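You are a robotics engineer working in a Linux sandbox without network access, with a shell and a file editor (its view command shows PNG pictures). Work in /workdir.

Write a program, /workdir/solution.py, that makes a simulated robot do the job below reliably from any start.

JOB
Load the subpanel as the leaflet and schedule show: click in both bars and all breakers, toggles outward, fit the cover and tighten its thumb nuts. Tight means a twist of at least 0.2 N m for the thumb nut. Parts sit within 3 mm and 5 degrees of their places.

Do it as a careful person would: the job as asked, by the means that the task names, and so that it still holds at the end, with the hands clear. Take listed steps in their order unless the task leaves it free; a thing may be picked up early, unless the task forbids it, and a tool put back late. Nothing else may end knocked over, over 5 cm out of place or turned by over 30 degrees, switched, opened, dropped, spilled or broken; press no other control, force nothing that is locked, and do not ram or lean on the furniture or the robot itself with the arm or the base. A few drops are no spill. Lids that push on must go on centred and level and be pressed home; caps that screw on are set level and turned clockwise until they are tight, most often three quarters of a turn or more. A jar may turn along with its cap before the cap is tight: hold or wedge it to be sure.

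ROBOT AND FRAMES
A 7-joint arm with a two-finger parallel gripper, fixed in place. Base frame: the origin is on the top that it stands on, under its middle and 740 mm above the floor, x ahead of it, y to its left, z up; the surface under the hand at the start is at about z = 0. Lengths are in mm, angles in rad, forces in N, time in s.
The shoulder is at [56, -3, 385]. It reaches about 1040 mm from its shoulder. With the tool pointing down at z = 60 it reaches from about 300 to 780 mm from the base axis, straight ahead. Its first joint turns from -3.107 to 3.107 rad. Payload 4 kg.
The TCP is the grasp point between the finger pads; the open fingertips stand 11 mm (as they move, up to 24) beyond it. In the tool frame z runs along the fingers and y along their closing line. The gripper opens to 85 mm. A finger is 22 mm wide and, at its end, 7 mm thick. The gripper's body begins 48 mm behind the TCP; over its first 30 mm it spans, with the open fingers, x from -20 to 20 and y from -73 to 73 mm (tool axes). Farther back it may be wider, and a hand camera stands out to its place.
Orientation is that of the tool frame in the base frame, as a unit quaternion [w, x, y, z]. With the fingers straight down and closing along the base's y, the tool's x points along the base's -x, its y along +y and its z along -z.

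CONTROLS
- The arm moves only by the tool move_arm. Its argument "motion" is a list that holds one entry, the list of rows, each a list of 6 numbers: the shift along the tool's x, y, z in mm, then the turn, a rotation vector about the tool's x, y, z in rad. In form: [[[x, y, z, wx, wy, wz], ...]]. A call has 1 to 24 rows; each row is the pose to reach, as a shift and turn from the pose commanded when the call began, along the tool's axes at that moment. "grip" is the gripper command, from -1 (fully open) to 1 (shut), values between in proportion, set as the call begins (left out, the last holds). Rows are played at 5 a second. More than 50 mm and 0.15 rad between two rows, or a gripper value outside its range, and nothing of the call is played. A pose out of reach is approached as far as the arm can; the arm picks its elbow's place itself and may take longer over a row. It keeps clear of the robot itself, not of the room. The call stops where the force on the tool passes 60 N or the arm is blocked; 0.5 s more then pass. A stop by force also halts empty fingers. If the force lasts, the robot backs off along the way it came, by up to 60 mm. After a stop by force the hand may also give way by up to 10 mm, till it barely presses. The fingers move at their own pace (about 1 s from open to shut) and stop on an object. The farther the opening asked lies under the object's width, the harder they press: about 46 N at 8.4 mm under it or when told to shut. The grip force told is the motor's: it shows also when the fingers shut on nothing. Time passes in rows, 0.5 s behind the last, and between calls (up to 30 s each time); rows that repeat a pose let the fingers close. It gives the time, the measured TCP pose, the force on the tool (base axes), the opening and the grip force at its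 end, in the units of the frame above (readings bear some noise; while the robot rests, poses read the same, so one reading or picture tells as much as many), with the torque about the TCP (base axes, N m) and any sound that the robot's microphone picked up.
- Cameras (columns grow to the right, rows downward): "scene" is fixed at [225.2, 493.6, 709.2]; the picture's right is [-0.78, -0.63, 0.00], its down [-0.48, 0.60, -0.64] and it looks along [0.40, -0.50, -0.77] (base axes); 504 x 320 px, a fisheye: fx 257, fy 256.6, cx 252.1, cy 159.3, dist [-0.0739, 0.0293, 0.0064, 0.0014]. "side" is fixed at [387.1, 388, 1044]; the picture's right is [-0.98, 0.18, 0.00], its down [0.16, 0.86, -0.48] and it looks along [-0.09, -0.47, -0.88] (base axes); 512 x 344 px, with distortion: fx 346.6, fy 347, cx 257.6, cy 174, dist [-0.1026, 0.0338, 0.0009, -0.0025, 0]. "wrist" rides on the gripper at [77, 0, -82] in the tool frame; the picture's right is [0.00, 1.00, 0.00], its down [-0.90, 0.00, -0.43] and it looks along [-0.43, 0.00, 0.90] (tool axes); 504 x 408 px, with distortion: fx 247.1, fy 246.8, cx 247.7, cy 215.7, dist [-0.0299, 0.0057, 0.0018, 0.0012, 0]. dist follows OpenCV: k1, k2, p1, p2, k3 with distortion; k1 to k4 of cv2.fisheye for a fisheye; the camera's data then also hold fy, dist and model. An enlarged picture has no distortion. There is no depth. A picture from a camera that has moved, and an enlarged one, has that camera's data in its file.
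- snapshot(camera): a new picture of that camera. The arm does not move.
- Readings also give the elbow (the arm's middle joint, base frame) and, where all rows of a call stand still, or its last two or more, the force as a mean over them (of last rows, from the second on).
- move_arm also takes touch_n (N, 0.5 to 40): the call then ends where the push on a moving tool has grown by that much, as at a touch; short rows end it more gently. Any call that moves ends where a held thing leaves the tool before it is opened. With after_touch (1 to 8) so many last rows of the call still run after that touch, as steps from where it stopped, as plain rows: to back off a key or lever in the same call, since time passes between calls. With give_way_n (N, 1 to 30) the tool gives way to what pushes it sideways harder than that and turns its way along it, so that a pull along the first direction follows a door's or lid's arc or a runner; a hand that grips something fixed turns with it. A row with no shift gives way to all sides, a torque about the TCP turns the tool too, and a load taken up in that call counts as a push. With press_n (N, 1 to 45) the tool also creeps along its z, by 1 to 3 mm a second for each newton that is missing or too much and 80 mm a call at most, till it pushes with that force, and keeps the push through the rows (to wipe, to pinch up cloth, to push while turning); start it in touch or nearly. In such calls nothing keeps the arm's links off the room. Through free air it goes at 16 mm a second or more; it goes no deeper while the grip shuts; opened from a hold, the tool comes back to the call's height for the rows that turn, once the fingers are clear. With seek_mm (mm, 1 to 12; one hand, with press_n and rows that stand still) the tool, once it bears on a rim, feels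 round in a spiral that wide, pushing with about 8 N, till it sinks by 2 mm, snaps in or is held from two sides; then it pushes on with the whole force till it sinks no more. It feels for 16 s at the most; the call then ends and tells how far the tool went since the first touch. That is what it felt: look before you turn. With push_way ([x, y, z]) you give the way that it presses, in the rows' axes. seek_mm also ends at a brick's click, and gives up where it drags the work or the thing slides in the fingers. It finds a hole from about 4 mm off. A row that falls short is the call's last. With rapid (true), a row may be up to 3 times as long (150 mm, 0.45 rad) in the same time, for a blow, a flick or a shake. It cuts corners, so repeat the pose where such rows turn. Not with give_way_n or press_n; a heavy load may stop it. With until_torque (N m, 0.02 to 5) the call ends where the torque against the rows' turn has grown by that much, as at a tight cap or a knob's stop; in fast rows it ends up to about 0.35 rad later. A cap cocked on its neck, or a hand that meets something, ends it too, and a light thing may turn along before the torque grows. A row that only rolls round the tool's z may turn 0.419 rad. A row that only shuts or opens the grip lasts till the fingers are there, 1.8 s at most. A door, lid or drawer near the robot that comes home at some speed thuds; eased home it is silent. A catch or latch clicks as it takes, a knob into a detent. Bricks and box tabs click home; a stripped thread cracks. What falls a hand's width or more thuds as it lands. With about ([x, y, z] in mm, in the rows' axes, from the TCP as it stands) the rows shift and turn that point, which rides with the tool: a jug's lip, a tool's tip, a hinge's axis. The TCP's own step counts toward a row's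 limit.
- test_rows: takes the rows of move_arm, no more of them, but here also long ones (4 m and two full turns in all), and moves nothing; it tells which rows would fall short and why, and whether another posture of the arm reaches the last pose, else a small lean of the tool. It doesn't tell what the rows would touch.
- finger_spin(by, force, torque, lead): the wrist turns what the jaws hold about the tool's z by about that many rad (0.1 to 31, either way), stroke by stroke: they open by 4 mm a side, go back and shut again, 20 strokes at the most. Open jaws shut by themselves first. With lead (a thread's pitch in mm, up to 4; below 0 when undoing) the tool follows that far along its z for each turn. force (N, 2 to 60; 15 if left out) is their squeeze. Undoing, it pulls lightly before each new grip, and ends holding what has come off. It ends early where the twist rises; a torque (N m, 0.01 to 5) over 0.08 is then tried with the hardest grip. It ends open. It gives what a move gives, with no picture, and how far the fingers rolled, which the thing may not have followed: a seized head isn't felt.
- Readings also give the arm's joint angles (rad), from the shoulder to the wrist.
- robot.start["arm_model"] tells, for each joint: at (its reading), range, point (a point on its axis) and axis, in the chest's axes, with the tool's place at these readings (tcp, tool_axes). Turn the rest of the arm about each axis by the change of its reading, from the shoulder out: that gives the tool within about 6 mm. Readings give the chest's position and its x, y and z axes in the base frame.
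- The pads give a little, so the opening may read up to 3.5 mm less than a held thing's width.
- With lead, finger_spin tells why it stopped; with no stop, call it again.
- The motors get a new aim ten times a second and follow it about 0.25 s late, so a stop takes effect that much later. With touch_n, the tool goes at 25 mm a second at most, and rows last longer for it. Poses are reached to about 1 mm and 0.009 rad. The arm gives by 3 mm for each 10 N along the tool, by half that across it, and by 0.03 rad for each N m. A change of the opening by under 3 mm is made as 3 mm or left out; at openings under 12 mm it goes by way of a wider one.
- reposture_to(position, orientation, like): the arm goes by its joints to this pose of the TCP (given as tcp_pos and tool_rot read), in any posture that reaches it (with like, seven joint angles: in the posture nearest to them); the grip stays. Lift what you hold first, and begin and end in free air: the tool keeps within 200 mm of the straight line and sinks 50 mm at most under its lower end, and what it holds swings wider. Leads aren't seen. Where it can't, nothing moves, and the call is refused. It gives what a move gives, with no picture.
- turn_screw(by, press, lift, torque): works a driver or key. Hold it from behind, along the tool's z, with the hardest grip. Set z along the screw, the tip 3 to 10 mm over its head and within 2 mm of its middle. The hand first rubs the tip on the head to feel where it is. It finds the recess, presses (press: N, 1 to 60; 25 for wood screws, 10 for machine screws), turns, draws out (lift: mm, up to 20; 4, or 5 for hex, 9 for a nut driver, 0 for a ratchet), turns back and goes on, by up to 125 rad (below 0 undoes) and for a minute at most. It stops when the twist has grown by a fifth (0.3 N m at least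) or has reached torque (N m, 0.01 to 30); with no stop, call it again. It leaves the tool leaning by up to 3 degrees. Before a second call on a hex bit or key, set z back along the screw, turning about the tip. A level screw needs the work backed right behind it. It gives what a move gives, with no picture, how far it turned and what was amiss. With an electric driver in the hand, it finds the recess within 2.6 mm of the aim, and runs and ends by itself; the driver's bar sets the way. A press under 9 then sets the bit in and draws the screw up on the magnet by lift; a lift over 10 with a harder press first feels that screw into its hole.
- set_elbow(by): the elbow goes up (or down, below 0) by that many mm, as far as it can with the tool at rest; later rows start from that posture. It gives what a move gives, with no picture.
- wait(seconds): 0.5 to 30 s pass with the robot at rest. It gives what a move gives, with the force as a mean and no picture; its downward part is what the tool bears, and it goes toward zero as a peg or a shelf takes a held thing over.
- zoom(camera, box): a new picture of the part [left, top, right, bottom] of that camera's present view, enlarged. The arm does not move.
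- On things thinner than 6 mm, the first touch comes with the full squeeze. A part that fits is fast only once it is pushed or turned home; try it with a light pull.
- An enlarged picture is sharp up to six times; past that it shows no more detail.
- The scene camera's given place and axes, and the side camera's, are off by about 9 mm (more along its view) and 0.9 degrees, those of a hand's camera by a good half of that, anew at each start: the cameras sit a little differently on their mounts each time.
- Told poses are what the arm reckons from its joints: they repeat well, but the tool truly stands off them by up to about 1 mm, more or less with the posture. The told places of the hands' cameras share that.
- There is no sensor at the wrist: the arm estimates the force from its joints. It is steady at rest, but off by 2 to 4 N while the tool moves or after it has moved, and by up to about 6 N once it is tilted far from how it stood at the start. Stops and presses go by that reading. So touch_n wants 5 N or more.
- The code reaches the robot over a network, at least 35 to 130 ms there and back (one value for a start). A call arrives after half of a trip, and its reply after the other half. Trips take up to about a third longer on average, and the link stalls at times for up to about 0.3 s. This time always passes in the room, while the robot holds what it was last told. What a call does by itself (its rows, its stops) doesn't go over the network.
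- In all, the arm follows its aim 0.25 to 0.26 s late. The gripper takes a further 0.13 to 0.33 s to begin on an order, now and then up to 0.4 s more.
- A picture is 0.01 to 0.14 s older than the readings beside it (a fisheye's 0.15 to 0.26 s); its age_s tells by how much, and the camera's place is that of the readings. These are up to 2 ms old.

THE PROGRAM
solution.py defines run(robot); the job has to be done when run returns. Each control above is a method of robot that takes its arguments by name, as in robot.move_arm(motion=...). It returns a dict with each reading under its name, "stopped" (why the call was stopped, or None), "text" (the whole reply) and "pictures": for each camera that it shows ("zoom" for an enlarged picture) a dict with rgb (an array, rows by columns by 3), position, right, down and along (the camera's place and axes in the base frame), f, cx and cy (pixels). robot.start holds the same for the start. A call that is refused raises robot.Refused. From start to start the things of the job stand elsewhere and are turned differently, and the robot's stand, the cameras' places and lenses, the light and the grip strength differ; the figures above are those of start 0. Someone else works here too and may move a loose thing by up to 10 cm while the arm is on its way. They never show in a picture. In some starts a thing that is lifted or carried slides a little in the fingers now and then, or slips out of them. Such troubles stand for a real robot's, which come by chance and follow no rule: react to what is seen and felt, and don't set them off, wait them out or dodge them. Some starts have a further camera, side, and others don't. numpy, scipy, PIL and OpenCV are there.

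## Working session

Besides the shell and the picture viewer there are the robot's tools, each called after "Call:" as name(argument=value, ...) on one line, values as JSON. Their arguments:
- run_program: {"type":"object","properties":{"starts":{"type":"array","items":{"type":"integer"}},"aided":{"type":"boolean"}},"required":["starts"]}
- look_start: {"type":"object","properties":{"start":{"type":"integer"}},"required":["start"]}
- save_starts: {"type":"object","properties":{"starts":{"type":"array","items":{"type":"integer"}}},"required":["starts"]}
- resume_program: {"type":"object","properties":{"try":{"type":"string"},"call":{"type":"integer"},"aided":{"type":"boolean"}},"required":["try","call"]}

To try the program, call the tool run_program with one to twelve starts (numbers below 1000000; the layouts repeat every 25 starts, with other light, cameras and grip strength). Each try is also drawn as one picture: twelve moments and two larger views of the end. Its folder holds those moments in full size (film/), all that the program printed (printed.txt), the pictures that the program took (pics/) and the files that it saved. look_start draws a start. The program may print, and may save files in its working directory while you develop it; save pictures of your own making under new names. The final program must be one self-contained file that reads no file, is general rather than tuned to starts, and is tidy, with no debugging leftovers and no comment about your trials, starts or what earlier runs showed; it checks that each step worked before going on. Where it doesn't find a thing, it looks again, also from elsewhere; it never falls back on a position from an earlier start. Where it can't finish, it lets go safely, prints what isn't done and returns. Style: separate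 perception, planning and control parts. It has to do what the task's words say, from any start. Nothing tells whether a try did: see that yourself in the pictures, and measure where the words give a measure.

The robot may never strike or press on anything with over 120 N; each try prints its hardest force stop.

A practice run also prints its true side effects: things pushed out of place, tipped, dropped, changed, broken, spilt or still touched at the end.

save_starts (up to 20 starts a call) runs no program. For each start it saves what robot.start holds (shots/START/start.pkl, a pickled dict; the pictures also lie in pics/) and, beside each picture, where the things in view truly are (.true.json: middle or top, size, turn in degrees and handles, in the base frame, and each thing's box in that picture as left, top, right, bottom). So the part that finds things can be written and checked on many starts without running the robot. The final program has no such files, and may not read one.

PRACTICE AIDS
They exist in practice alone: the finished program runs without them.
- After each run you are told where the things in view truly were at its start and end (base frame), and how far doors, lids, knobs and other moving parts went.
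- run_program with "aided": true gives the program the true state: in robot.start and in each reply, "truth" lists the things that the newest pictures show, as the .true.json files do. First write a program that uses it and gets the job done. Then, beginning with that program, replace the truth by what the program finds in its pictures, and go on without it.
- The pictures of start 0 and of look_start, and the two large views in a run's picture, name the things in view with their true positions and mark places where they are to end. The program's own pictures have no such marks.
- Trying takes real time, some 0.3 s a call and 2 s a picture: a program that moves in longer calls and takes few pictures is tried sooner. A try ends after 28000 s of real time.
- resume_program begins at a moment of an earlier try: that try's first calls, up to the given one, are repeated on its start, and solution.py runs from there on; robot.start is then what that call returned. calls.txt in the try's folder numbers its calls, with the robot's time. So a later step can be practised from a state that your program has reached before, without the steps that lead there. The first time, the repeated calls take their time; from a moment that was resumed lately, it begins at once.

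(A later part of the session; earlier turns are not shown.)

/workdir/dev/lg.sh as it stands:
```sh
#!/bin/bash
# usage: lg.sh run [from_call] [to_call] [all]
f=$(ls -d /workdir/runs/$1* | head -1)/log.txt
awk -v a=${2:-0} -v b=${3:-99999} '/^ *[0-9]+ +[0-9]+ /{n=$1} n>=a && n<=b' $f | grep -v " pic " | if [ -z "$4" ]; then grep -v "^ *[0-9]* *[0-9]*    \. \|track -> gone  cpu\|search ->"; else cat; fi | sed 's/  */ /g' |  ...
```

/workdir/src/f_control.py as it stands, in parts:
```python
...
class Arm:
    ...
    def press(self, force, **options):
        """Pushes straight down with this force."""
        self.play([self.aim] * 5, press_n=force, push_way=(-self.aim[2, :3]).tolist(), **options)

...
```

View /workdir/tmp/m.png

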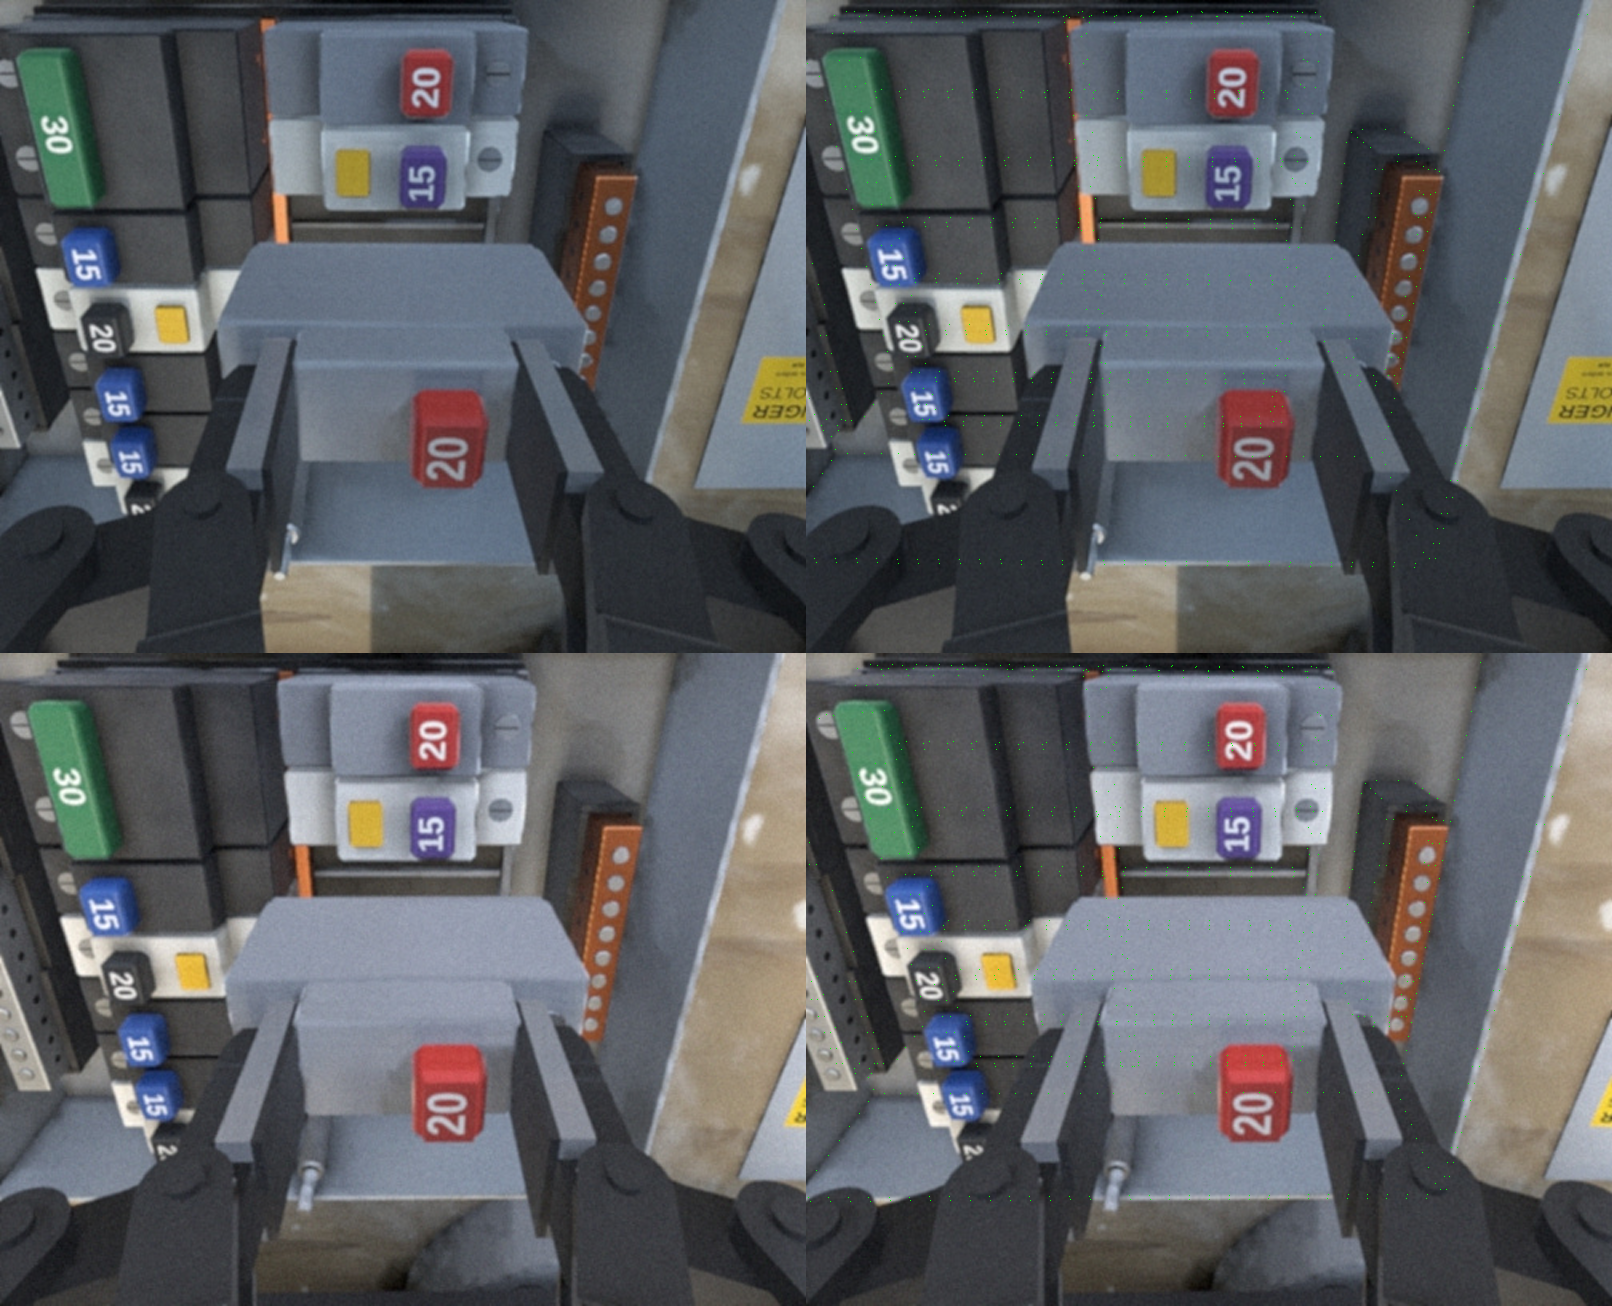

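```bash
cd /workdir && f() { W=260 dev/lg.sh $1 $2 $3 all | sed 's/ el [0-9]*//; s/push_way= //; s/stops so far[^N]*N//; s/ q \[[^]]*\]//' | cut -c1-230; }; f 035_start209 380 470 | grep -v "track\|search" | grep -v " \. [12] p " | head -50; echo 213; f 035_start213 530 620| grep -v "track\|search" | grep -v " \. [12] p "| head -42
```

```text
 380 728 . 20 p [249.5 393.8 69.5] F [ 2.4 0.5 -1.1] Tz -0.21 op 54.0
 381 733 . 20 p [227.4 411.1 58.4] F [ 1.6 -0.8 -0.5] Tz -0.07 op 54.0
 382 733 fit take s=0.73 seen=0.42 [ 1.1 -0.5 -1.9 -0.1 -0.2 0. ]
 384 736 . 7 touch_n=12 p [245. 401.6 28.4] F [ 0.7 0.3 -2.1] Tz -0.12 op 54.0
 386 739 . 1 grip=1.0 p [244.6 402.2 29. ] F [ 0.3 0.5 -1.4] Tz -0.16 op 42.0
 387 740 . 3 p [245. 402.4 49.3] F [ 1.6 1.4 -3.6] Tz -0.29 op 42.0
 387 740 pick_up -> w=42 tilt=30 cpu=0.1
 388 745 . 21 p [254.3 401.9 86. ] F [ 1.8 0.2 -4.3] Tz -0.24 op 42.0
 389 746 . set_elbow by=300 p [254.5 402.2 86.3] F [ 0.3 -0.6 -4.4] Tz -0.08 op 42.0 OOR row 1
 390 751 . 21 p [262.7 401.3 91.2] F [-0.8 -1.4 -6.4] Tz 0.29 op 42.0
 391 752 . set_elbow by=300 p [262.8 401.3 91.5] F [-0.1 -3.9 -6.1] Tz 0.37 op 42.0 OOR row 1
 392 752 in_hand s=0.73 seen=0.20 w=310 [-0.2 0.4 -1. 0.2 -0. -0. ] 
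 392 752 carry -> place=False tilt=60 cpu=0.6
 392 752 set_down 
 394 757 . 12 touch_n=8.0 p [263.1 401.8 66.5] F [ 0.6 -2. -4.8] Tz 0.26 op 42.0 stopped in row 12: touch
 394 757 let_go snaps=6 pops=0
 395 758 . 1 grip=-0.27 p [263.1 400.8 66.5] F [ 0.4 -1.7 -5.7] Tz 0.26 op 54.0
 396 759 . 3 p [247.7 426.8 84.1] F [ 0.8 -1.4 -4.1] Tz -0.01 op 54.0
 396 759 pick_up <15 A brea [271 387 34] +z s=0.68 g=0.3 mis=0.11/1.69>
 397 764 . 20 p [257.6 406. 108. ] F [-0.1 0.1 -2.5] Tz -0.2 op 54.0
 398 769 . 20 p [265.2 396.2 103.9] F [ 0.2 0.1 -3.2] Tz -0.04 op 54.0
 399 771 . set_elbow by=300 p [264.7 396.3 103.6] F [ 1.2 1.2 -4.1] Tz -0.15 op 54.0 OOR row 1
 400 771 fit take s=0.70 seen=0.51 [-1.1 1.4 -0.4 -0. -0. 0.3]
 402 774 . 7 touch_n=12 p [271. 388.4 69.4] F [ 0. -0.2 -0.4] Tz 0.0 op 54.0
 404 776 . 1 grip=1.0 p [270.7 388.5 69.6] F [ 0.1 0.1 -0.5] Tz 0.0 op 42.0
 405 777 . 3 p [270.8 387.7 89.8] F [ 0.7 0.7 -3.2] Tz -0.1 op 42.0
 405 777 pick_up -> w=42 tilt=15 cpu=0.1
 406 782 . 19 p [231.8 181.2 166.7] F [ 1.7 1.9 -0.8] Tz 0.12 op 42.0
 407 786 . 18 p [220.1 144.2 159.4] F [ 0.5 1.1 -1.8] Tz -0.01 op 42.0
 408 786 in_hand s=0.64 seen=0.43 w=337 [ 0.1 -0.3 0.2 -0. 0. -0. ] 
 408 786 carry -> place=True tilt=15 cpu=1.1
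 408 786 install 
 408 786 fit install s=0.78 seen=0.17 [ 0. -0.2 0.3 -0. 0. -0. ]
 410 791 . 14 touch_n=10 p [216.6 143.7 93.2] F [ 2.2 1.9 -1.7] Tz 0.14 op 42.0
 412 793 . 3 touch_n=8.0 p [218.4 144. 89.9] F [1.9 1.6 0.3] Tz 0.19 op 42.0 stopped in row 3: touch
 413 799 . 5 press_n=10 seek_mm=3 p [218.5 144. 89.9] F [ 0.2 1.8 -0.9] Tz 0.1 op 42.0 the tool went since the first touch: [0.0, 0.0, 0.4] stopped in row 5: it sank and bears again, or is held from two sides;
 418 803 . 3 touch_n=8.0 p [218.4 143.7 90.2] F [2.2 1.7 0.4] Tz 0.07 op 42.0 stopped in row 3: touch
 419 811 . 5 press_n=10 seek_mm=3 p [219. 145.1 90.1] F [-0.6 0.5 0.4] Tz 0.03 op 42.0 the tool went since the first touch: [1.1, 1.2, 0.4] stopped in row 5: it sank and bears again, or is held from two sides;
 425 816 . 4 touch_n=8.0 p [218.6 144.4 91.1] F [-0.3 0.6 -1.3] Tz 0.01 op 42.0 stopped in row 3: touch
 426 822 . 5 press_n=10 seek_mm=3 p [217.3 145.7 89.8] F [1.9 0.5 2.9] Tz 0.03 op 42.0 the tool went since the first touch: [-1.2, 1.3, 0.4] stopped in row 5: it sank and bears again, or is held from two sides
 433 828 . 4 touch_n=8.0 p [218.7 143.7 89.7] F [0.4 3. 0.2] Tz 0.08 op 42.0 stopped in row 3: touch
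 434 834 . 5 press_n=10 seek_mm=3 p [218.3 144.1 89.6] F [ 2. 0.6 -0.5] Tz 0.19 op 42.0 the tool went since the first touch: [-0.5, 0.5, 0.1] stopped in row 5: it sank and bears again, or is held from two side
 439 838 . 3 touch_n=8.0 p [218.9 144.7 89.5] F [1.2 0.9 1.1] Tz 0.09 op 42.0 stopped in row 3: touch
 440 845 . 5 press_n=10 seek_mm=3 p [217. 146.2 90. ] F [ 0.4 -0.7 -0.1] Tz 0.04 op 42.0 the tool went since the first touch: [-1.8, 1.1, 0.4] heard: pop stopped in row 5: it sank and bears again, or is held f
 445 849 . 3 touch_n=8.0 p [217.7 143.8 89.8] F [ 3.6 3.1 -2.5] Tz 0.11 op 42.0 stopped in row 3: touch
 446 855 . 5 press_n=10 seek_mm=3 p [216.6 145.7 90.1] F [ 2.4 -0.5 -0.1] Tz -0.11 op 42.0 the tool went since the first touch: [-1.3, 2.5, 0.6] stopped in row 5: it sank and bears again, or is held from two s
 451 860 . 3 touch_n=8.0 p [218.1 144.8 89.7] F [ 4.1 -2.6 -2.1] Tz -0.11 op 42.0 stopped in row 3: touch
 452 867 . 5 press_n=10 seek_mm=3 p [218.2 144.3 88.5] F [ 1.5 0.4 -1.4] Tz 0.01 op 42.0 the tool went since the first touch: [0.5, -0.8, -1.1] heard: snap stopped in row 5: it sank and bears again, or is hel
 456 870 . 5 touch_n=8.0 p [219.1 144. 91.5] F [ 1. 0.6 -3.9] Tz 0.04 op 42.0 stopped in row 4: touch
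 457 880 . 5 press_n=10 seek_mm=3 p [218.6 144. 88.3] F [-0.5 1.7 1.1] Tz 0.19 op 42.0 the tool went since the first touch: [-0.4, 0.2, -1.1] heard: snap stopped in row 5: it sank and bears again, or is held 
213
 530 989 in_hand s=0.78 seen=0.46 w=689 [ 0.2 -0.1 -0.3 0. 0.1 -0. ] 
 530 989 carry -> place=False tilt=0 cpu=2.6
 530 989 set_down 
 532 994 . 13 touch_n=8.0 p [ 543.3 -129.4 25.2] F [-1.7 3.8 0.6] Tz -0.04 op 42.0 stopped in row 12: touch
 532 994 let_go snaps=9 pops=0
 533 995 . 1 grip=-0.27 p [ 543.4 -129.5 25.1] F [-1.4 2.5 0.7] Tz 0.07 op 54.0
 534 997 . 3 p [ 542.4 -129.3 60.6] F [-0.8 2.2 -0.9] Tz -0.01 op 54.0
 534 997 pick_up <arc fault [ 531 -149 12] +y s=0.65 g=0.3 mis=0.30/0.77>
 535 1000 . 11 p [ 555.2 -106.1 58.3] F [0.2 3.3 0.7] Tz 0.03 op 54.0
 536 1002 . set_elbow by=300 p [ 555.3 -106.2 58.5] F [-0.6 4.4 -0.3] Tz 0.26 op 54.0 OOR row 1
 537 1002 fit take s=0.80 seen=0.35 [-0.9 0.4 1.5 0. -0.4 0. ]
 539 1005 . 7 touch_n=12 p [ 548.5 -120.5 28.8] F [ 1. 3.7 -0.2] Tz 0.11 op 54.0
 541 1008 . 1 grip=1.0 p [ 548.5 -120.3 28.9] F [ 0.9 3.5 -0.4] Tz 0.1 op 42.0
 542 1009 . 3 p [ 548.4 -120.2 48.8] F [ 1.4 3.4 -0.8] Tz 0.0 op 42.0
 542 1009 pick_up -> w=42 tilt=30 cpu=0.1
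 543 1015 . 15 p [374.3 263. 191.9] F [-0.4 1.9 -1.1] Tz 0.1 op 42.0
 544 1019 . 15 p [ 43.9 377.9 93.3] F [1.4 2.3 0.3] Tz 0.1 op 42.0
 545 1021 . set_elbow by=300 p [ 44. 377.8 93.3] F [-0.8 3.2 -1. ] Tz 0.29 op 42.0 OOR row 1
 546 1021 in_hand s=0.72 seen=0.30 w=326 [ 0.4 -0.1 -0.7 0. 0.2 0. ] 
 546 1021 carry -> place=False tilt=60 cpu=2.0
 546 1021 set_down 
 548 1025 . 13 touch_n=8.0 p [ 44. 378.4 67.6] F [1.2 3.3 3.9] Tz 0.2 op 42.0 stopped in row 12: touch
 548 1025 let_go snaps=9 pops=0
 549 1027 . 1 grip=-0.27 p [ 44. 378.3 67.6] F [1. 3. 3.3] Tz 0.2 op 54.0
 550 1028 . 3 p [ 70.4 393.7 85.3] F [-0.9 3.3 0.4] Tz 0.42 op 54.0
 550 1028 pick_up <arc fault [ 30 371 34] +z s=0.65 g=0.3 mis=0.30/0.77>
 551 1033 . 18 p [ 29.9 370.2 102.7] F [-0.7 2.6 0.8] Tz 0.1 op 54.0
 552 1033 fit take s=0.68 seen=0.50 [-0.2 -0.7 -0.3 0. -0. -0.1]
 554 1036 . 8 touch_n=12 p [ 29.5 370.6 67.3] F [1. 3.5 1.4] Tz 0.1 op 54.0
 556 1039 . 1 grip=1.0 p [ 29.3 370.3 67.4] F [0.8 4.3 2. ] Tz -0.11 op 42.0
 557 1041 . 3 p [ 29.8 370.4 87.6] F [0.3 3.4 0.2] Tz -0.07 op 42.0
 557 1041 pick_up -> w=42 tilt=0 cpu=0.1
 558 1044 . 15 p [360.7 209. 158.6] F [-0.2 3.2 0. ] Tz -0.02 op 42.0
 559 1044 in_hand s=0.60 seen=0.40 w=294 [ 0.2 -0.3 -0.2 -0.1 -0. -0. ] 
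 559 1044 carry -> place=True tilt=0 cpu=1.2
 559 1044 install 
 559 1044 fit install s=0.63 seen=0.16 [-0.1 0.3 -0. 0. 0. -0. ]
 561 1050 . 14 touch_n=10 p [359.3 209.3 90.9] F [0.2 3. 0.2] Tz 0.01 op 42.0
 564 1053 . 3 touch_n=8.0 p [361.4 209.4 87.7] F [0.4 2.3 2.1] Tz 0.0 op 42.0 stopped in row 2: touch
 565 1061 . 5 press_n=10 seek_mm=3 p [362. 207. 88.2] F [0.3 4.3 2.7] Tz -0.01 op 42.0 the tool went since the first touch: [0.5, -2.3, 0.7] stopped in row 5: it sank and bears again, or is held from two side
 570 1066 . 4 touch_n=8.0 p [360.6 209.3 87.5] F [-0.2 2.3 -0.5] Tz -0.04 op 42.0 stopped in row 3: touch
 571 1074 . 5 press_n=10 seek_mm=3 p [361.5 207.9 87.9] F [0.9 3.5 0.3] Tz -0.02 op 42.0 the tool went since the first touch: [1.0, -1.5, 0.4] stopped in row 5: it sank and bears again, or is held from two si
```

```bash
cd /workdir && f() { W=400 dev/lg.sh $1 $2 $3 all | sed 's/ el [0-9]*//; s/push_way= //; s/stops so far[^N]*N//; s/ q \[[^]]*\]//; s/stopped in row 5: it sank.*//' | cut -c1-200; }; f 035_start209 458 520 | grep -v "track\|search" | grep -v " \. [0-9]* p " | head -24; echo 213; f 035_start213 572 650| grep -v "track\|search" | grep -v " \. [0-9]* p "| head -42;  grep -h "heard" runs/035_*/log.txt | sed 's/.*heard: //' | cut -c1-12 | sort | uniq -c
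```

```text
 461 884 . 5 touch_n=8.0 p [218.6 145.3 89.6] F [0.1 0.1 0.6] Tz -0.07 op 42.0 stopped in row 4: touch
 462 892 . 5 press_n=10 seek_mm=3 p [216.7 146.3 90.2] F [ 2.2 1.1 -0.5] Tz 0.18 op 42.0 the tool went since the first touch: [-2.1, 1.0, 0.9] 
 464 894 SETBACK it does not go in
 464 894 PRINT 15 A breaker, left column, place 5: it does not go in; trying again
 464 894 recover 
 466 898 in_hand s=0.70 seen=0.44 w=418 [-0.3 -0.2 -4.4 -0.8 -0. -0.1] SLID
 468 900 in_hand s=0.68 seen=0.44 w=373 [-0.3 -0.7 -4.7 1. 0.1 -0.1] SLID
 470 903 in_hand s=0.69 seen=0.44 w=417 [-0.1 -0. 0.1 -0. -0. -0.1] 
 470 903 carry -> place=False tilt=14 cpu=3.2
 470 903 set_down 
 472 907 . 13 touch_n=8.0 p [272.5 387.2 74.3] F [2.7 0.2 0.6] Tz 0.11 op 42.0 stopped in row 12: touch
 472 907 let_go snaps=8 pops=3
 473 908 . 1 grip=-0.27 p [272.5 387.2 74.2] F [ 2.5 0.6 -0.2] Tz 0.07 op 54.3
 474 910 inspect <15 A brea [271 387 34] +z s=0.68 g=0.3 mis=0.11/1.69>
 477 912 inspect -> <15 A brea [272 387 34] +z s=0.66 g=0.3 mis=0.17/1.58> cpu=3.1
 477 912 pick_up <15 A brea [272 387 34] +z s=0.66 g=0.3 mis=0.17/1.58>
 479 918 fit take s=0.71 seen=0.51 [ 0.2 0.7 -0.7 0.1 -0. 0.1]
 481 921 . 7 touch_n=12 p [273.4 386.8 68.5] F [1.4 0.7 1.4] Tz 0.06 op 54.3
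 483 924 . 1 grip=1.0 p [273.8 387. 69. ] F [1.5 0.5 2.4] Tz 0.04 op 42.0
 484 925 pick_up -> w=42 tilt=15 cpu=0.1
 486 928 in_hand s=0.67 seen=0.43 w=381 [-0.3 0.1 0.4 -0. 0. 0. ] 
 486 928 carry -> place=True tilt=15 cpu=1.1
 486 928 install 
 486 928 fit install s=0.79 seen=0.17 [ 0.2 0.3 0.2 -0. 0. -0. ]
213
 576 1079 . 3 touch_n=8.0 p [361.9 209.5 87.7] F [-3. 2.6 1.1] Tz 0.0 op 42.0 stopped in row 3: touch
 577 1088 . 5 press_n=10 seek_mm=3 p [361.6 208. 87.9] F [-2.8 3.6 0.6] Tz -0.07 op 42.0 the tool went since the first touch: [-0.1, -1.7, 0.3] 
 581 1092 . 4 touch_n=8.0 p [361.2 208.9 87.7] F [-0.3 3.4 -0.7] Tz -0.06 op 42.0 stopped in row 3: touch
 582 1101 . 5 press_n=10 seek_mm=3 p [361.8 210.1 88.2] F [-0.2 4.3 0.3] Tz -0.02 op 42.0 the tool went since the first touch: [0.3, 1.0, 0.5] 
 587 1106 . 4 touch_n=8.0 p [361.8 209.9 87.9] F [ 1.7 0.8 -0.2] Tz 0.0 op 42.0 stopped in row 3: touch
 588 1115 . 5 press_n=10 seek_mm=3 p [362.1 207.2 88.2] F [-1.5 2.2 1.8] Tz 0.06 op 42.0 the tool went since the first touch: [0.5, -2.7, 0.8] 
 594 1121 . 3 touch_n=8.0 p [360.5 208.8 87.9] F [2.5 2.8 1.6] Tz -0.05 op 42.0 stopped in row 3: touch
 595 1138 . 5 press_n=10 seek_mm=3 p [360.8 210.5 87.7] F [-2.9 2.8 7.2] Tz -0.09 op 42.0 the tool went since the first touch: [0.5, 2.4, 0.0]
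 600 1142 . 3 touch_n=8.0 p [362.2 209.9 88.8] F [ 1.2 0.6 -0.6] Tz -0.04 op 42.0 stopped in row 3: touch
 601 1155 . 5 press_n=10 seek_mm=3 p [361.5 207.1 89. ] F [ 0.7 2.8 -0.4] Tz -0.08 op 42.0 the tool went since the first touch: [-0.8, -2.7, 0.5] heard: pop 
 607 1160 . 3 touch_n=8.0 p [362.8 208.6 88.8] F [1.2 5.9 0.2] Tz 0.05 op 42.0 stopped in row 3: touch
 608 1177 . 5 press_n=10 seek_mm=3 p [363.1 208.3 88.4] F [0.8 9.4 2. ] Tz 0.72 op 42.0 the tool went since the first touch: [0.3, 0.0, -0.4]
 612 1181 . 3 touch_n=8.0 p [363.6 208.6 88.4] F [0.5 1.7 2.5] Tz -0.17 op 42.0 stopped in row 3: touch
 613 1198 . 5 press_n=10 seek_mm=3 p [364. 208.1 88.1] F [-2.1 8.1 5.6] Tz 0.05 op 42.0 the tool went since the first touch: [0.7, -0.9, -0.1]
 616 1202 SETBACK it does not go in
 616 1202 PRINT arc fault breaker, right column, place 2: it does not go in; trying again
 616 1202 recover 
 618 1208 in_hand s=0.61 seen=0.40 w=339 [-0.1 -2.7 -6.3 3.3 0. 0.1] SLID
 620 1210 in_hand s=0.58 seen=0.40 w=286 [ 0. -2. -4.7 0.3 -0.1 0.1] SLID
 622 1213 in_hand s=0.63 seen=0.40 w=335 [ 0. -0.1 -0. -0. -0. -0. ] 
 622 1213 carry -> place=False tilt=0 cpu=4.1
 622 1213 set_down 
 624 1218 . 13 touch_n=8.0 p [ 30.2 372.6 72.7] F [0.5 3.8 0.4] Tz -0.02 op 42.0 stopped in row 11: touch
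 624 1218 let_go snaps=9 pops=1
 625 1219 . 1 grip=-0.27 p [ 30.2 372.6 72.6] F [0.7 4. 0. ] Tz 0.0 op 54.0
 626 1221 inspect <arc fault [ 30 371 34] +z s=0.65 g=0.3 mis=0.30/0.77>
 628 1226 . set_elbow by=300 p [ 63.7 332.8 194.7] F [0.8 1.7 1. ] Tz -0.06 op 54.0 OOR row 1
 630 1226 inspect -> <arc fault [ 31 371 34] +z s=0.62 g=0.3 mis=0.51/0.85> cpu=1.8
 630 1226 pick_up <arc fault [ 31 371 34] +z s=0.62 g=0.3 mis=0.51/0.85>
 632 1231 fit take s=0.73 seen=0.51 [-0.5 -0.4 -0.4 -0. -0. 0.1]
 634 1234 . 7 touch_n=12 p [ 31.2 370.7 67.5] F [-0.5 3.5 2.4] Tz 0.0 op 54.0
 636 1237 . 1 grip=1.0 p [ 30.3 370.7 67.8] F [-0.2 3.7 2.8] Tz 0.03 op 42.0
 637 1238 pick_up -> w=42 tilt=0 cpu=0.1
 639 1245 . set_elbow by=300 p [360.4 208.3 159.2] F [ 1.6 3. -0.7] Tz -0.08 op 42.0 OOR row 1
 640 1245 in_hand s=0.58 seen=0.40 w=289 [-0.2 0.3 -0.7 0.1 -0. -0. ] 
 640 1245 carry -> place=True tilt=0 cpu=1.5
 640 1245 install 
 640 1245 fit install s=0.62 seen=0.16 [0.2 0.5 0. 0. 0. 0. ]
 642 1250 . 14 touch_n=10 p [359.7 208.7 91.6] F [-0.4 2.3 -0.4] Tz -0.07 op 42.0
 647 1255 . 4 touch_n=8.0 p [361.5 209. 85.5] F [0.2 2.3 0.6] Tz -0.05 op 42.0 stopped in row 4: touch
 648 1257 . 5 press_n=32 p [361.7 208.6 84.3] F [-4.7 -1.8 30.1] Tz 0.04 op 42.0 heard: snap
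 648 1257 let_go snaps=10 pops=1
      2 pop
      2 pop stopped 
    155 snap
      3 snap stopped
     14 snap stops s
      1 thud stopped
```

```bash
cd /workdir && f() { W=400 dev/lg.sh $1 $2 $3 all | sed 's/ el [0-9]*//; s/push_way= //; s/stops so far[^N]*N//; s/ q \[[^]]*\]//; s/stopped in row 5: it sank.*//' | cut -c1-200; }; f 035_start209 487 560 | grep -v "track\|search" | grep -v " \. [0-9]* p " | head -24; echo 213; f 035_start213 649 690| grep -v "track\|search" | grep -v " \. [0-9]* p "| head -22; grep -h "thud" runs/035_*/log.txt | cut -c1-300; echo; f 035_start203 478 485;  f 035_start208 462 470; f 035_start208 488 494
```

```text
 488 934 . 14 touch_n=10 p [218. 143.9 91.9] F [ 2. 0.7 -1.3] Tz 0.12 op 42.0
 490 936 . 4 touch_n=8.0 p [218.6 144.3 84.8] F [0.7 1.3 0.2] Tz 0.19 op 42.0 stopped in row 4: touch
 491 938 . 5 press_n=32 p [218.3 144.2 83.3] F [-0.4 1.1 34.1] Tz 0.34 op 42.0 heard: snap
 491 938 let_go snaps=9 pops=3
 494 941 . 1 grip=-0.15 p [219.4 144.9 82.1] F [-0.5 0.8 -1.5] Tz 0.12 op 49.1
 497 944 fit take s=0.74 seen=0.20 [-0.1 -0.6 -0.1 0. -0. 0.3]
 499 951 . 7 touch_n=12 p [243.2 146.1 81.3] F [ 2.3 1.1 -2.2] Tz 0.17 op 49.1
 504 956 . 1 grip=1.0 p [242.8 145.9 82.7] F [ 0.5 -0.1 -0.4] Tz -0.07 op 42.0
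 505 958 . 5 press_n=32 p [242.8 145.9 82.7] F [-3.5 -2.4 31.8] Tz -0.06 op 42.0 heard: snap
 505 958 let_go snaps=10 pops=2
 507 960 . 1 grip=-0.15 p [242.4 145.8 84.1] F [ 0.2 0.1 -1.4] Tz -0.03 op 49.1
 510 967 . set_elbow by=300 p [267.3 147. 117. ] F [ 0.3 0.2 -2.4] Tz -0.02 op 49.1
 511 967 fit take s=0.81 seen=0.26 [-0.3 -0.6 0.5 0. -0. 0.1]
 513 970 . 7 touch_n=12 p [267.5 146.4 83. ] F [1.1 0.5 0.7] Tz -0.04 op 49.1
 518 975 . 1 grip=1.0 p [267.3 147.2 81.9] F [ 2. -0.4 0. ] Tz -0.22 op 42.0
 519 976 . 5 press_n=32 p [267.2 147.2 81.6] F [ 0.1 0.8 32.3] Tz -0.18 op 42.0
 520 978 . 5 press_n=45 p [267.5 147.2 81.5] F [-1.7 1. 45.4] Tz 0.05 op 42.0
 520 978 let_go snaps=10 pops=2
 522 981 . 1 grip=-0.15 p [267.7 147.2 82.3] F [1.6 2.8 0.1] Tz 0.08 op 49.1
 525 984 fit take s=0.79 seen=0.28 [-0.1 -0.2 -0.2 -0. -0. 0.1]
 527 987 . 8 touch_n=12 p [292.9 148.9 82.7] F [ 1.2 1.1 -0.2] Tz 0.11 op 49.1
 529 990 . 1 grip=1.0 p [292.7 149. 81.6] F [1.3 1.3 0. ] Tz 0.1 op 42.0
 530 991 . 5 press_n=32 p [292.7 149. 81.6] F [-0.5 0.5 30.2] Tz 0.06 op 42.0
 531 993 . 5 press_n=45 p [292.6 149. 81.3] F [-2.4 -0.1 43.7] Tz 0.05 op 42.0
213
 650 1260 . 1 grip=-0.15 p [361.7 208.6 84.3] F [-0.3 1.9 0.1] Tz 0.0 op 49.2
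 653 1262 fit take s=0.64 seen=0.43 [ 0.3 0.1 0.2 0. -0. 0.4]
 655 1266 . 8 touch_n=12 p [387.6 209. 81.4] F [0.5 2.8 0.5] Tz -0.07 op 49.2
 657 1269 . 1 grip=1.0 p [387.6 209. 81.7] F [0.5 2.7 0.7] Tz -0.07 op 42.0
 658 1270 . 5 press_n=32 p [387.6 209. 80.5] F [-4.4 -1.1 31.3] Tz -0.02 op 42.0 heard: snap
 658 1270 let_go snaps=11 pops=0
 661 1274 . 1 grip=-0.15 p [386. 208.5 80.6] F [1.7 3.2 0.4] Tz -0.06 op 49.2
 662 1275 fill ===== 10 20 A breaker right column, place 3
 662 1275 inspect <20 A brea [ 71 656 12] +y s=0.62 g=1.7 mis=0.12/1.27>
 665 1279 inspect -> <20 A brea [ 71 656 12] +y s=0.66 g=0.3 mis=0.13/1.58> cpu=2.1
 665 1279 pick_up <20 A brea [ 71 656 12] +y s=0.66 g=0.3 mis=0.13/1.58>
 666 1283 . 1 grip=-0.27 p [ 86.2 609.6 171.4] F [-1.3 2.8 1. ] Tz -0.04 op 54.0
 668 1285 fit take s=0.63 seen=0.39 [-0.3 -0.9 -1.1 -0.1 -0. -0. ]
 670 1288 . 7 touch_n=12 p [ 53.2 668. 24.5] F [0.7 3.9 0.9] Tz -0.07 op 54.0
 672 1291 . 1 grip=1.0 p [ 53. 668.1 24.8] F [ 1.1 2.7 -0.1] Tz -0.06 op 42.0
 673 1293 pick_up -> w=42 tilt=0 cpu=0.1
 675 1295 in_hand s=0.58 seen=0.25 w=189 [-0. 0.4 -0.4 0. -0.1 -0. ] 
 675 1295 carry -> place=False tilt=0 cpu=0.9
 675 1295 set_down 
 677 1300 . 13 touch_n=8.0 p [230.9 542.3 24.8] F [ 0.2 1.6 -0.4] Tz -0.11 op 42.0 stopped in row 12: touch
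 677 1300 let_go snaps=11 pops=0
 678 1301 . 1 grip=-0.27 p [230.9 542.3 24.8] F [ 0.6 1.8 -0.4] Tz -0.11 op 54.0
 419    793    . 12 p [452.5 431.8 137.6] F [ 1.5  1.9 -0.2] Tz 0.04 op 0.0 q [ 0.6  0.9 -0.3  1.6  0.   0.6  0.8] el 662 heard: thud stopped in row 7: the held thing left the tool; the commanded pose is now the measured one

 479 880 track -> gone cpu=0.2
 479 880 search -> 8 cpu=1.9
 479 880 inspect -> <arc fault [293 467 12] +y s=0.61 g=0.3 mis=0.21/0.65> cpu=2.2
 479 880 pick_up <arc fault [293 467 12] +y s=0.61 g=0.3 mis=0.21/0.65>
 480 884 . 1 grip=-0.27 p [311.7 423.6 170. ] F [-0.1 0. -2.3] Tz 0.03 op 53.9
 481 889 . 19 p [331. 462.2 60.1] F [0.5 0. 0.7] Tz 0.18 op 53.9
 482 889 fit take s=0.37 seen=0.40 [ 2.6 -1. 5.5 -0. -0.6 0. ]
 483 890 . 1 p [335.6 462.7 59. ] F [0.8 0. 0.6] Tz 0.05 op 53.9
 484 892 . 7 touch_n=12 p [331.5 463.9 44. ] F [-0.3 -0.5 0.2] Tz -0.02 op 53.9 stopped in row 7: touch
 485 893 . 3 p [340. 462.4 77.4] F [ 0.5 1.3 -0.8] Tz -0.03 op 53.9
 485 893 SETBACK the fingers met something
 485 893 PRINT arc fault breaker, right column, place 2: the fingers met something; trying again
 485 893 recover 
 485 893 inspect <arc fault [255 577 12] +y s=0.51 g=1.2 mis=0.26/0.89>
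 463 877 track -> gone cpu=0.1
 463 877 search -> 9 cpu=1.9
 463 877 inspect -> <20 A brea [350 561 12] +y s=0.69 g=0.3 mis=0.15/1.51> cpu=2.1
 463 877 pick_up <20 A brea [350 561 12] +y s=0.69 g=0.3 mis=0.15/1.51>
 464 880 . 1 grip=-0.27 p [331.9 513.8 171.3] F [0.9 0.2 1. ] Tz -0.06 op 54.0
 465 887 . 20 p [281. 572.5 29.1] F [-2.6 2.3 3.2] Tz -0.01 op 54.0
 466 888 . set_elbow by=300 p [281.1 572.3 29.1] F [-2. 1.4 3. ] Tz 0.03 op 54.0 OOR row 1
 467 888 fit take s=0.71 seen=0.51 [ 0.3 -0.1 1.2 0.1 -0.1 0. ]
 468 889 . 1 p [280. 572. 29.5] F [-0.8 1.4 4.5] Tz -0.05 op 54.0
 469 891 . 7 touch_n=12 p [291.5 573.4 27.8] F [-2. 3.9 3.2] Tz -0.21 op 54.0 stopped in row 5: touch
 470 892 . 3 p [258.5 578.4 37.6] F [-0.6 4.1 2. ] Tz -0.41 op 54.0
 470 892 SETBACK the fingers met something
 470 892 PRINT 20 A breaker, right column, place 1: the fingers met something; trying again
 470 892 recover 
 470 892 inspect <20 A brea [486 586 12] +y s=0.60 g=1.2 mis=0.16/1.51>
 488 923 . 12 p [264.5 415. 78.7] F [-0.9 2.1 0.9] Tz 0.0 op 54.0
 489 927 . 12 p [250.1 454.6 29.1] F [-0.7 3.5 4.9] Tz -0.03 op 54.0
 490 928 . set_elbow by=300 p [249.9 454.5 29.3] F [-1.5 2.2 4.4] Tz -0.04 op 54.0 OOR row 1
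 491 928 fit take s=0.70 seen=0.51 [-0.1 -0.1 -0.3 0.1 0.6 -0. ]
 492 929 . 1 p [250.2 453.6 29.6] F [-2. 3.5 4.5] Tz -0.1 op 54.0
 493 931 . 8 touch_n=12 p [256.3 450.9 28.5] F [-0.8 3.2 7.6] Tz -0.12 op 54.0 stopped in row 5: touch
 494 932 . 3 p [227.2 465.7 35.6] F [-0.7 2.2 2.2] Tz 0.06 op 54.0
 494 932 SETBACK the fingers met something
 494 932 PRINT 20 A breaker, right column, place 1: the fingers met something; trying again
 494 932 recover 
 494 932 inspect <20 A brea [311 419 12] +y s=0.72 g=0.4 mis=0.06/1.36>
```

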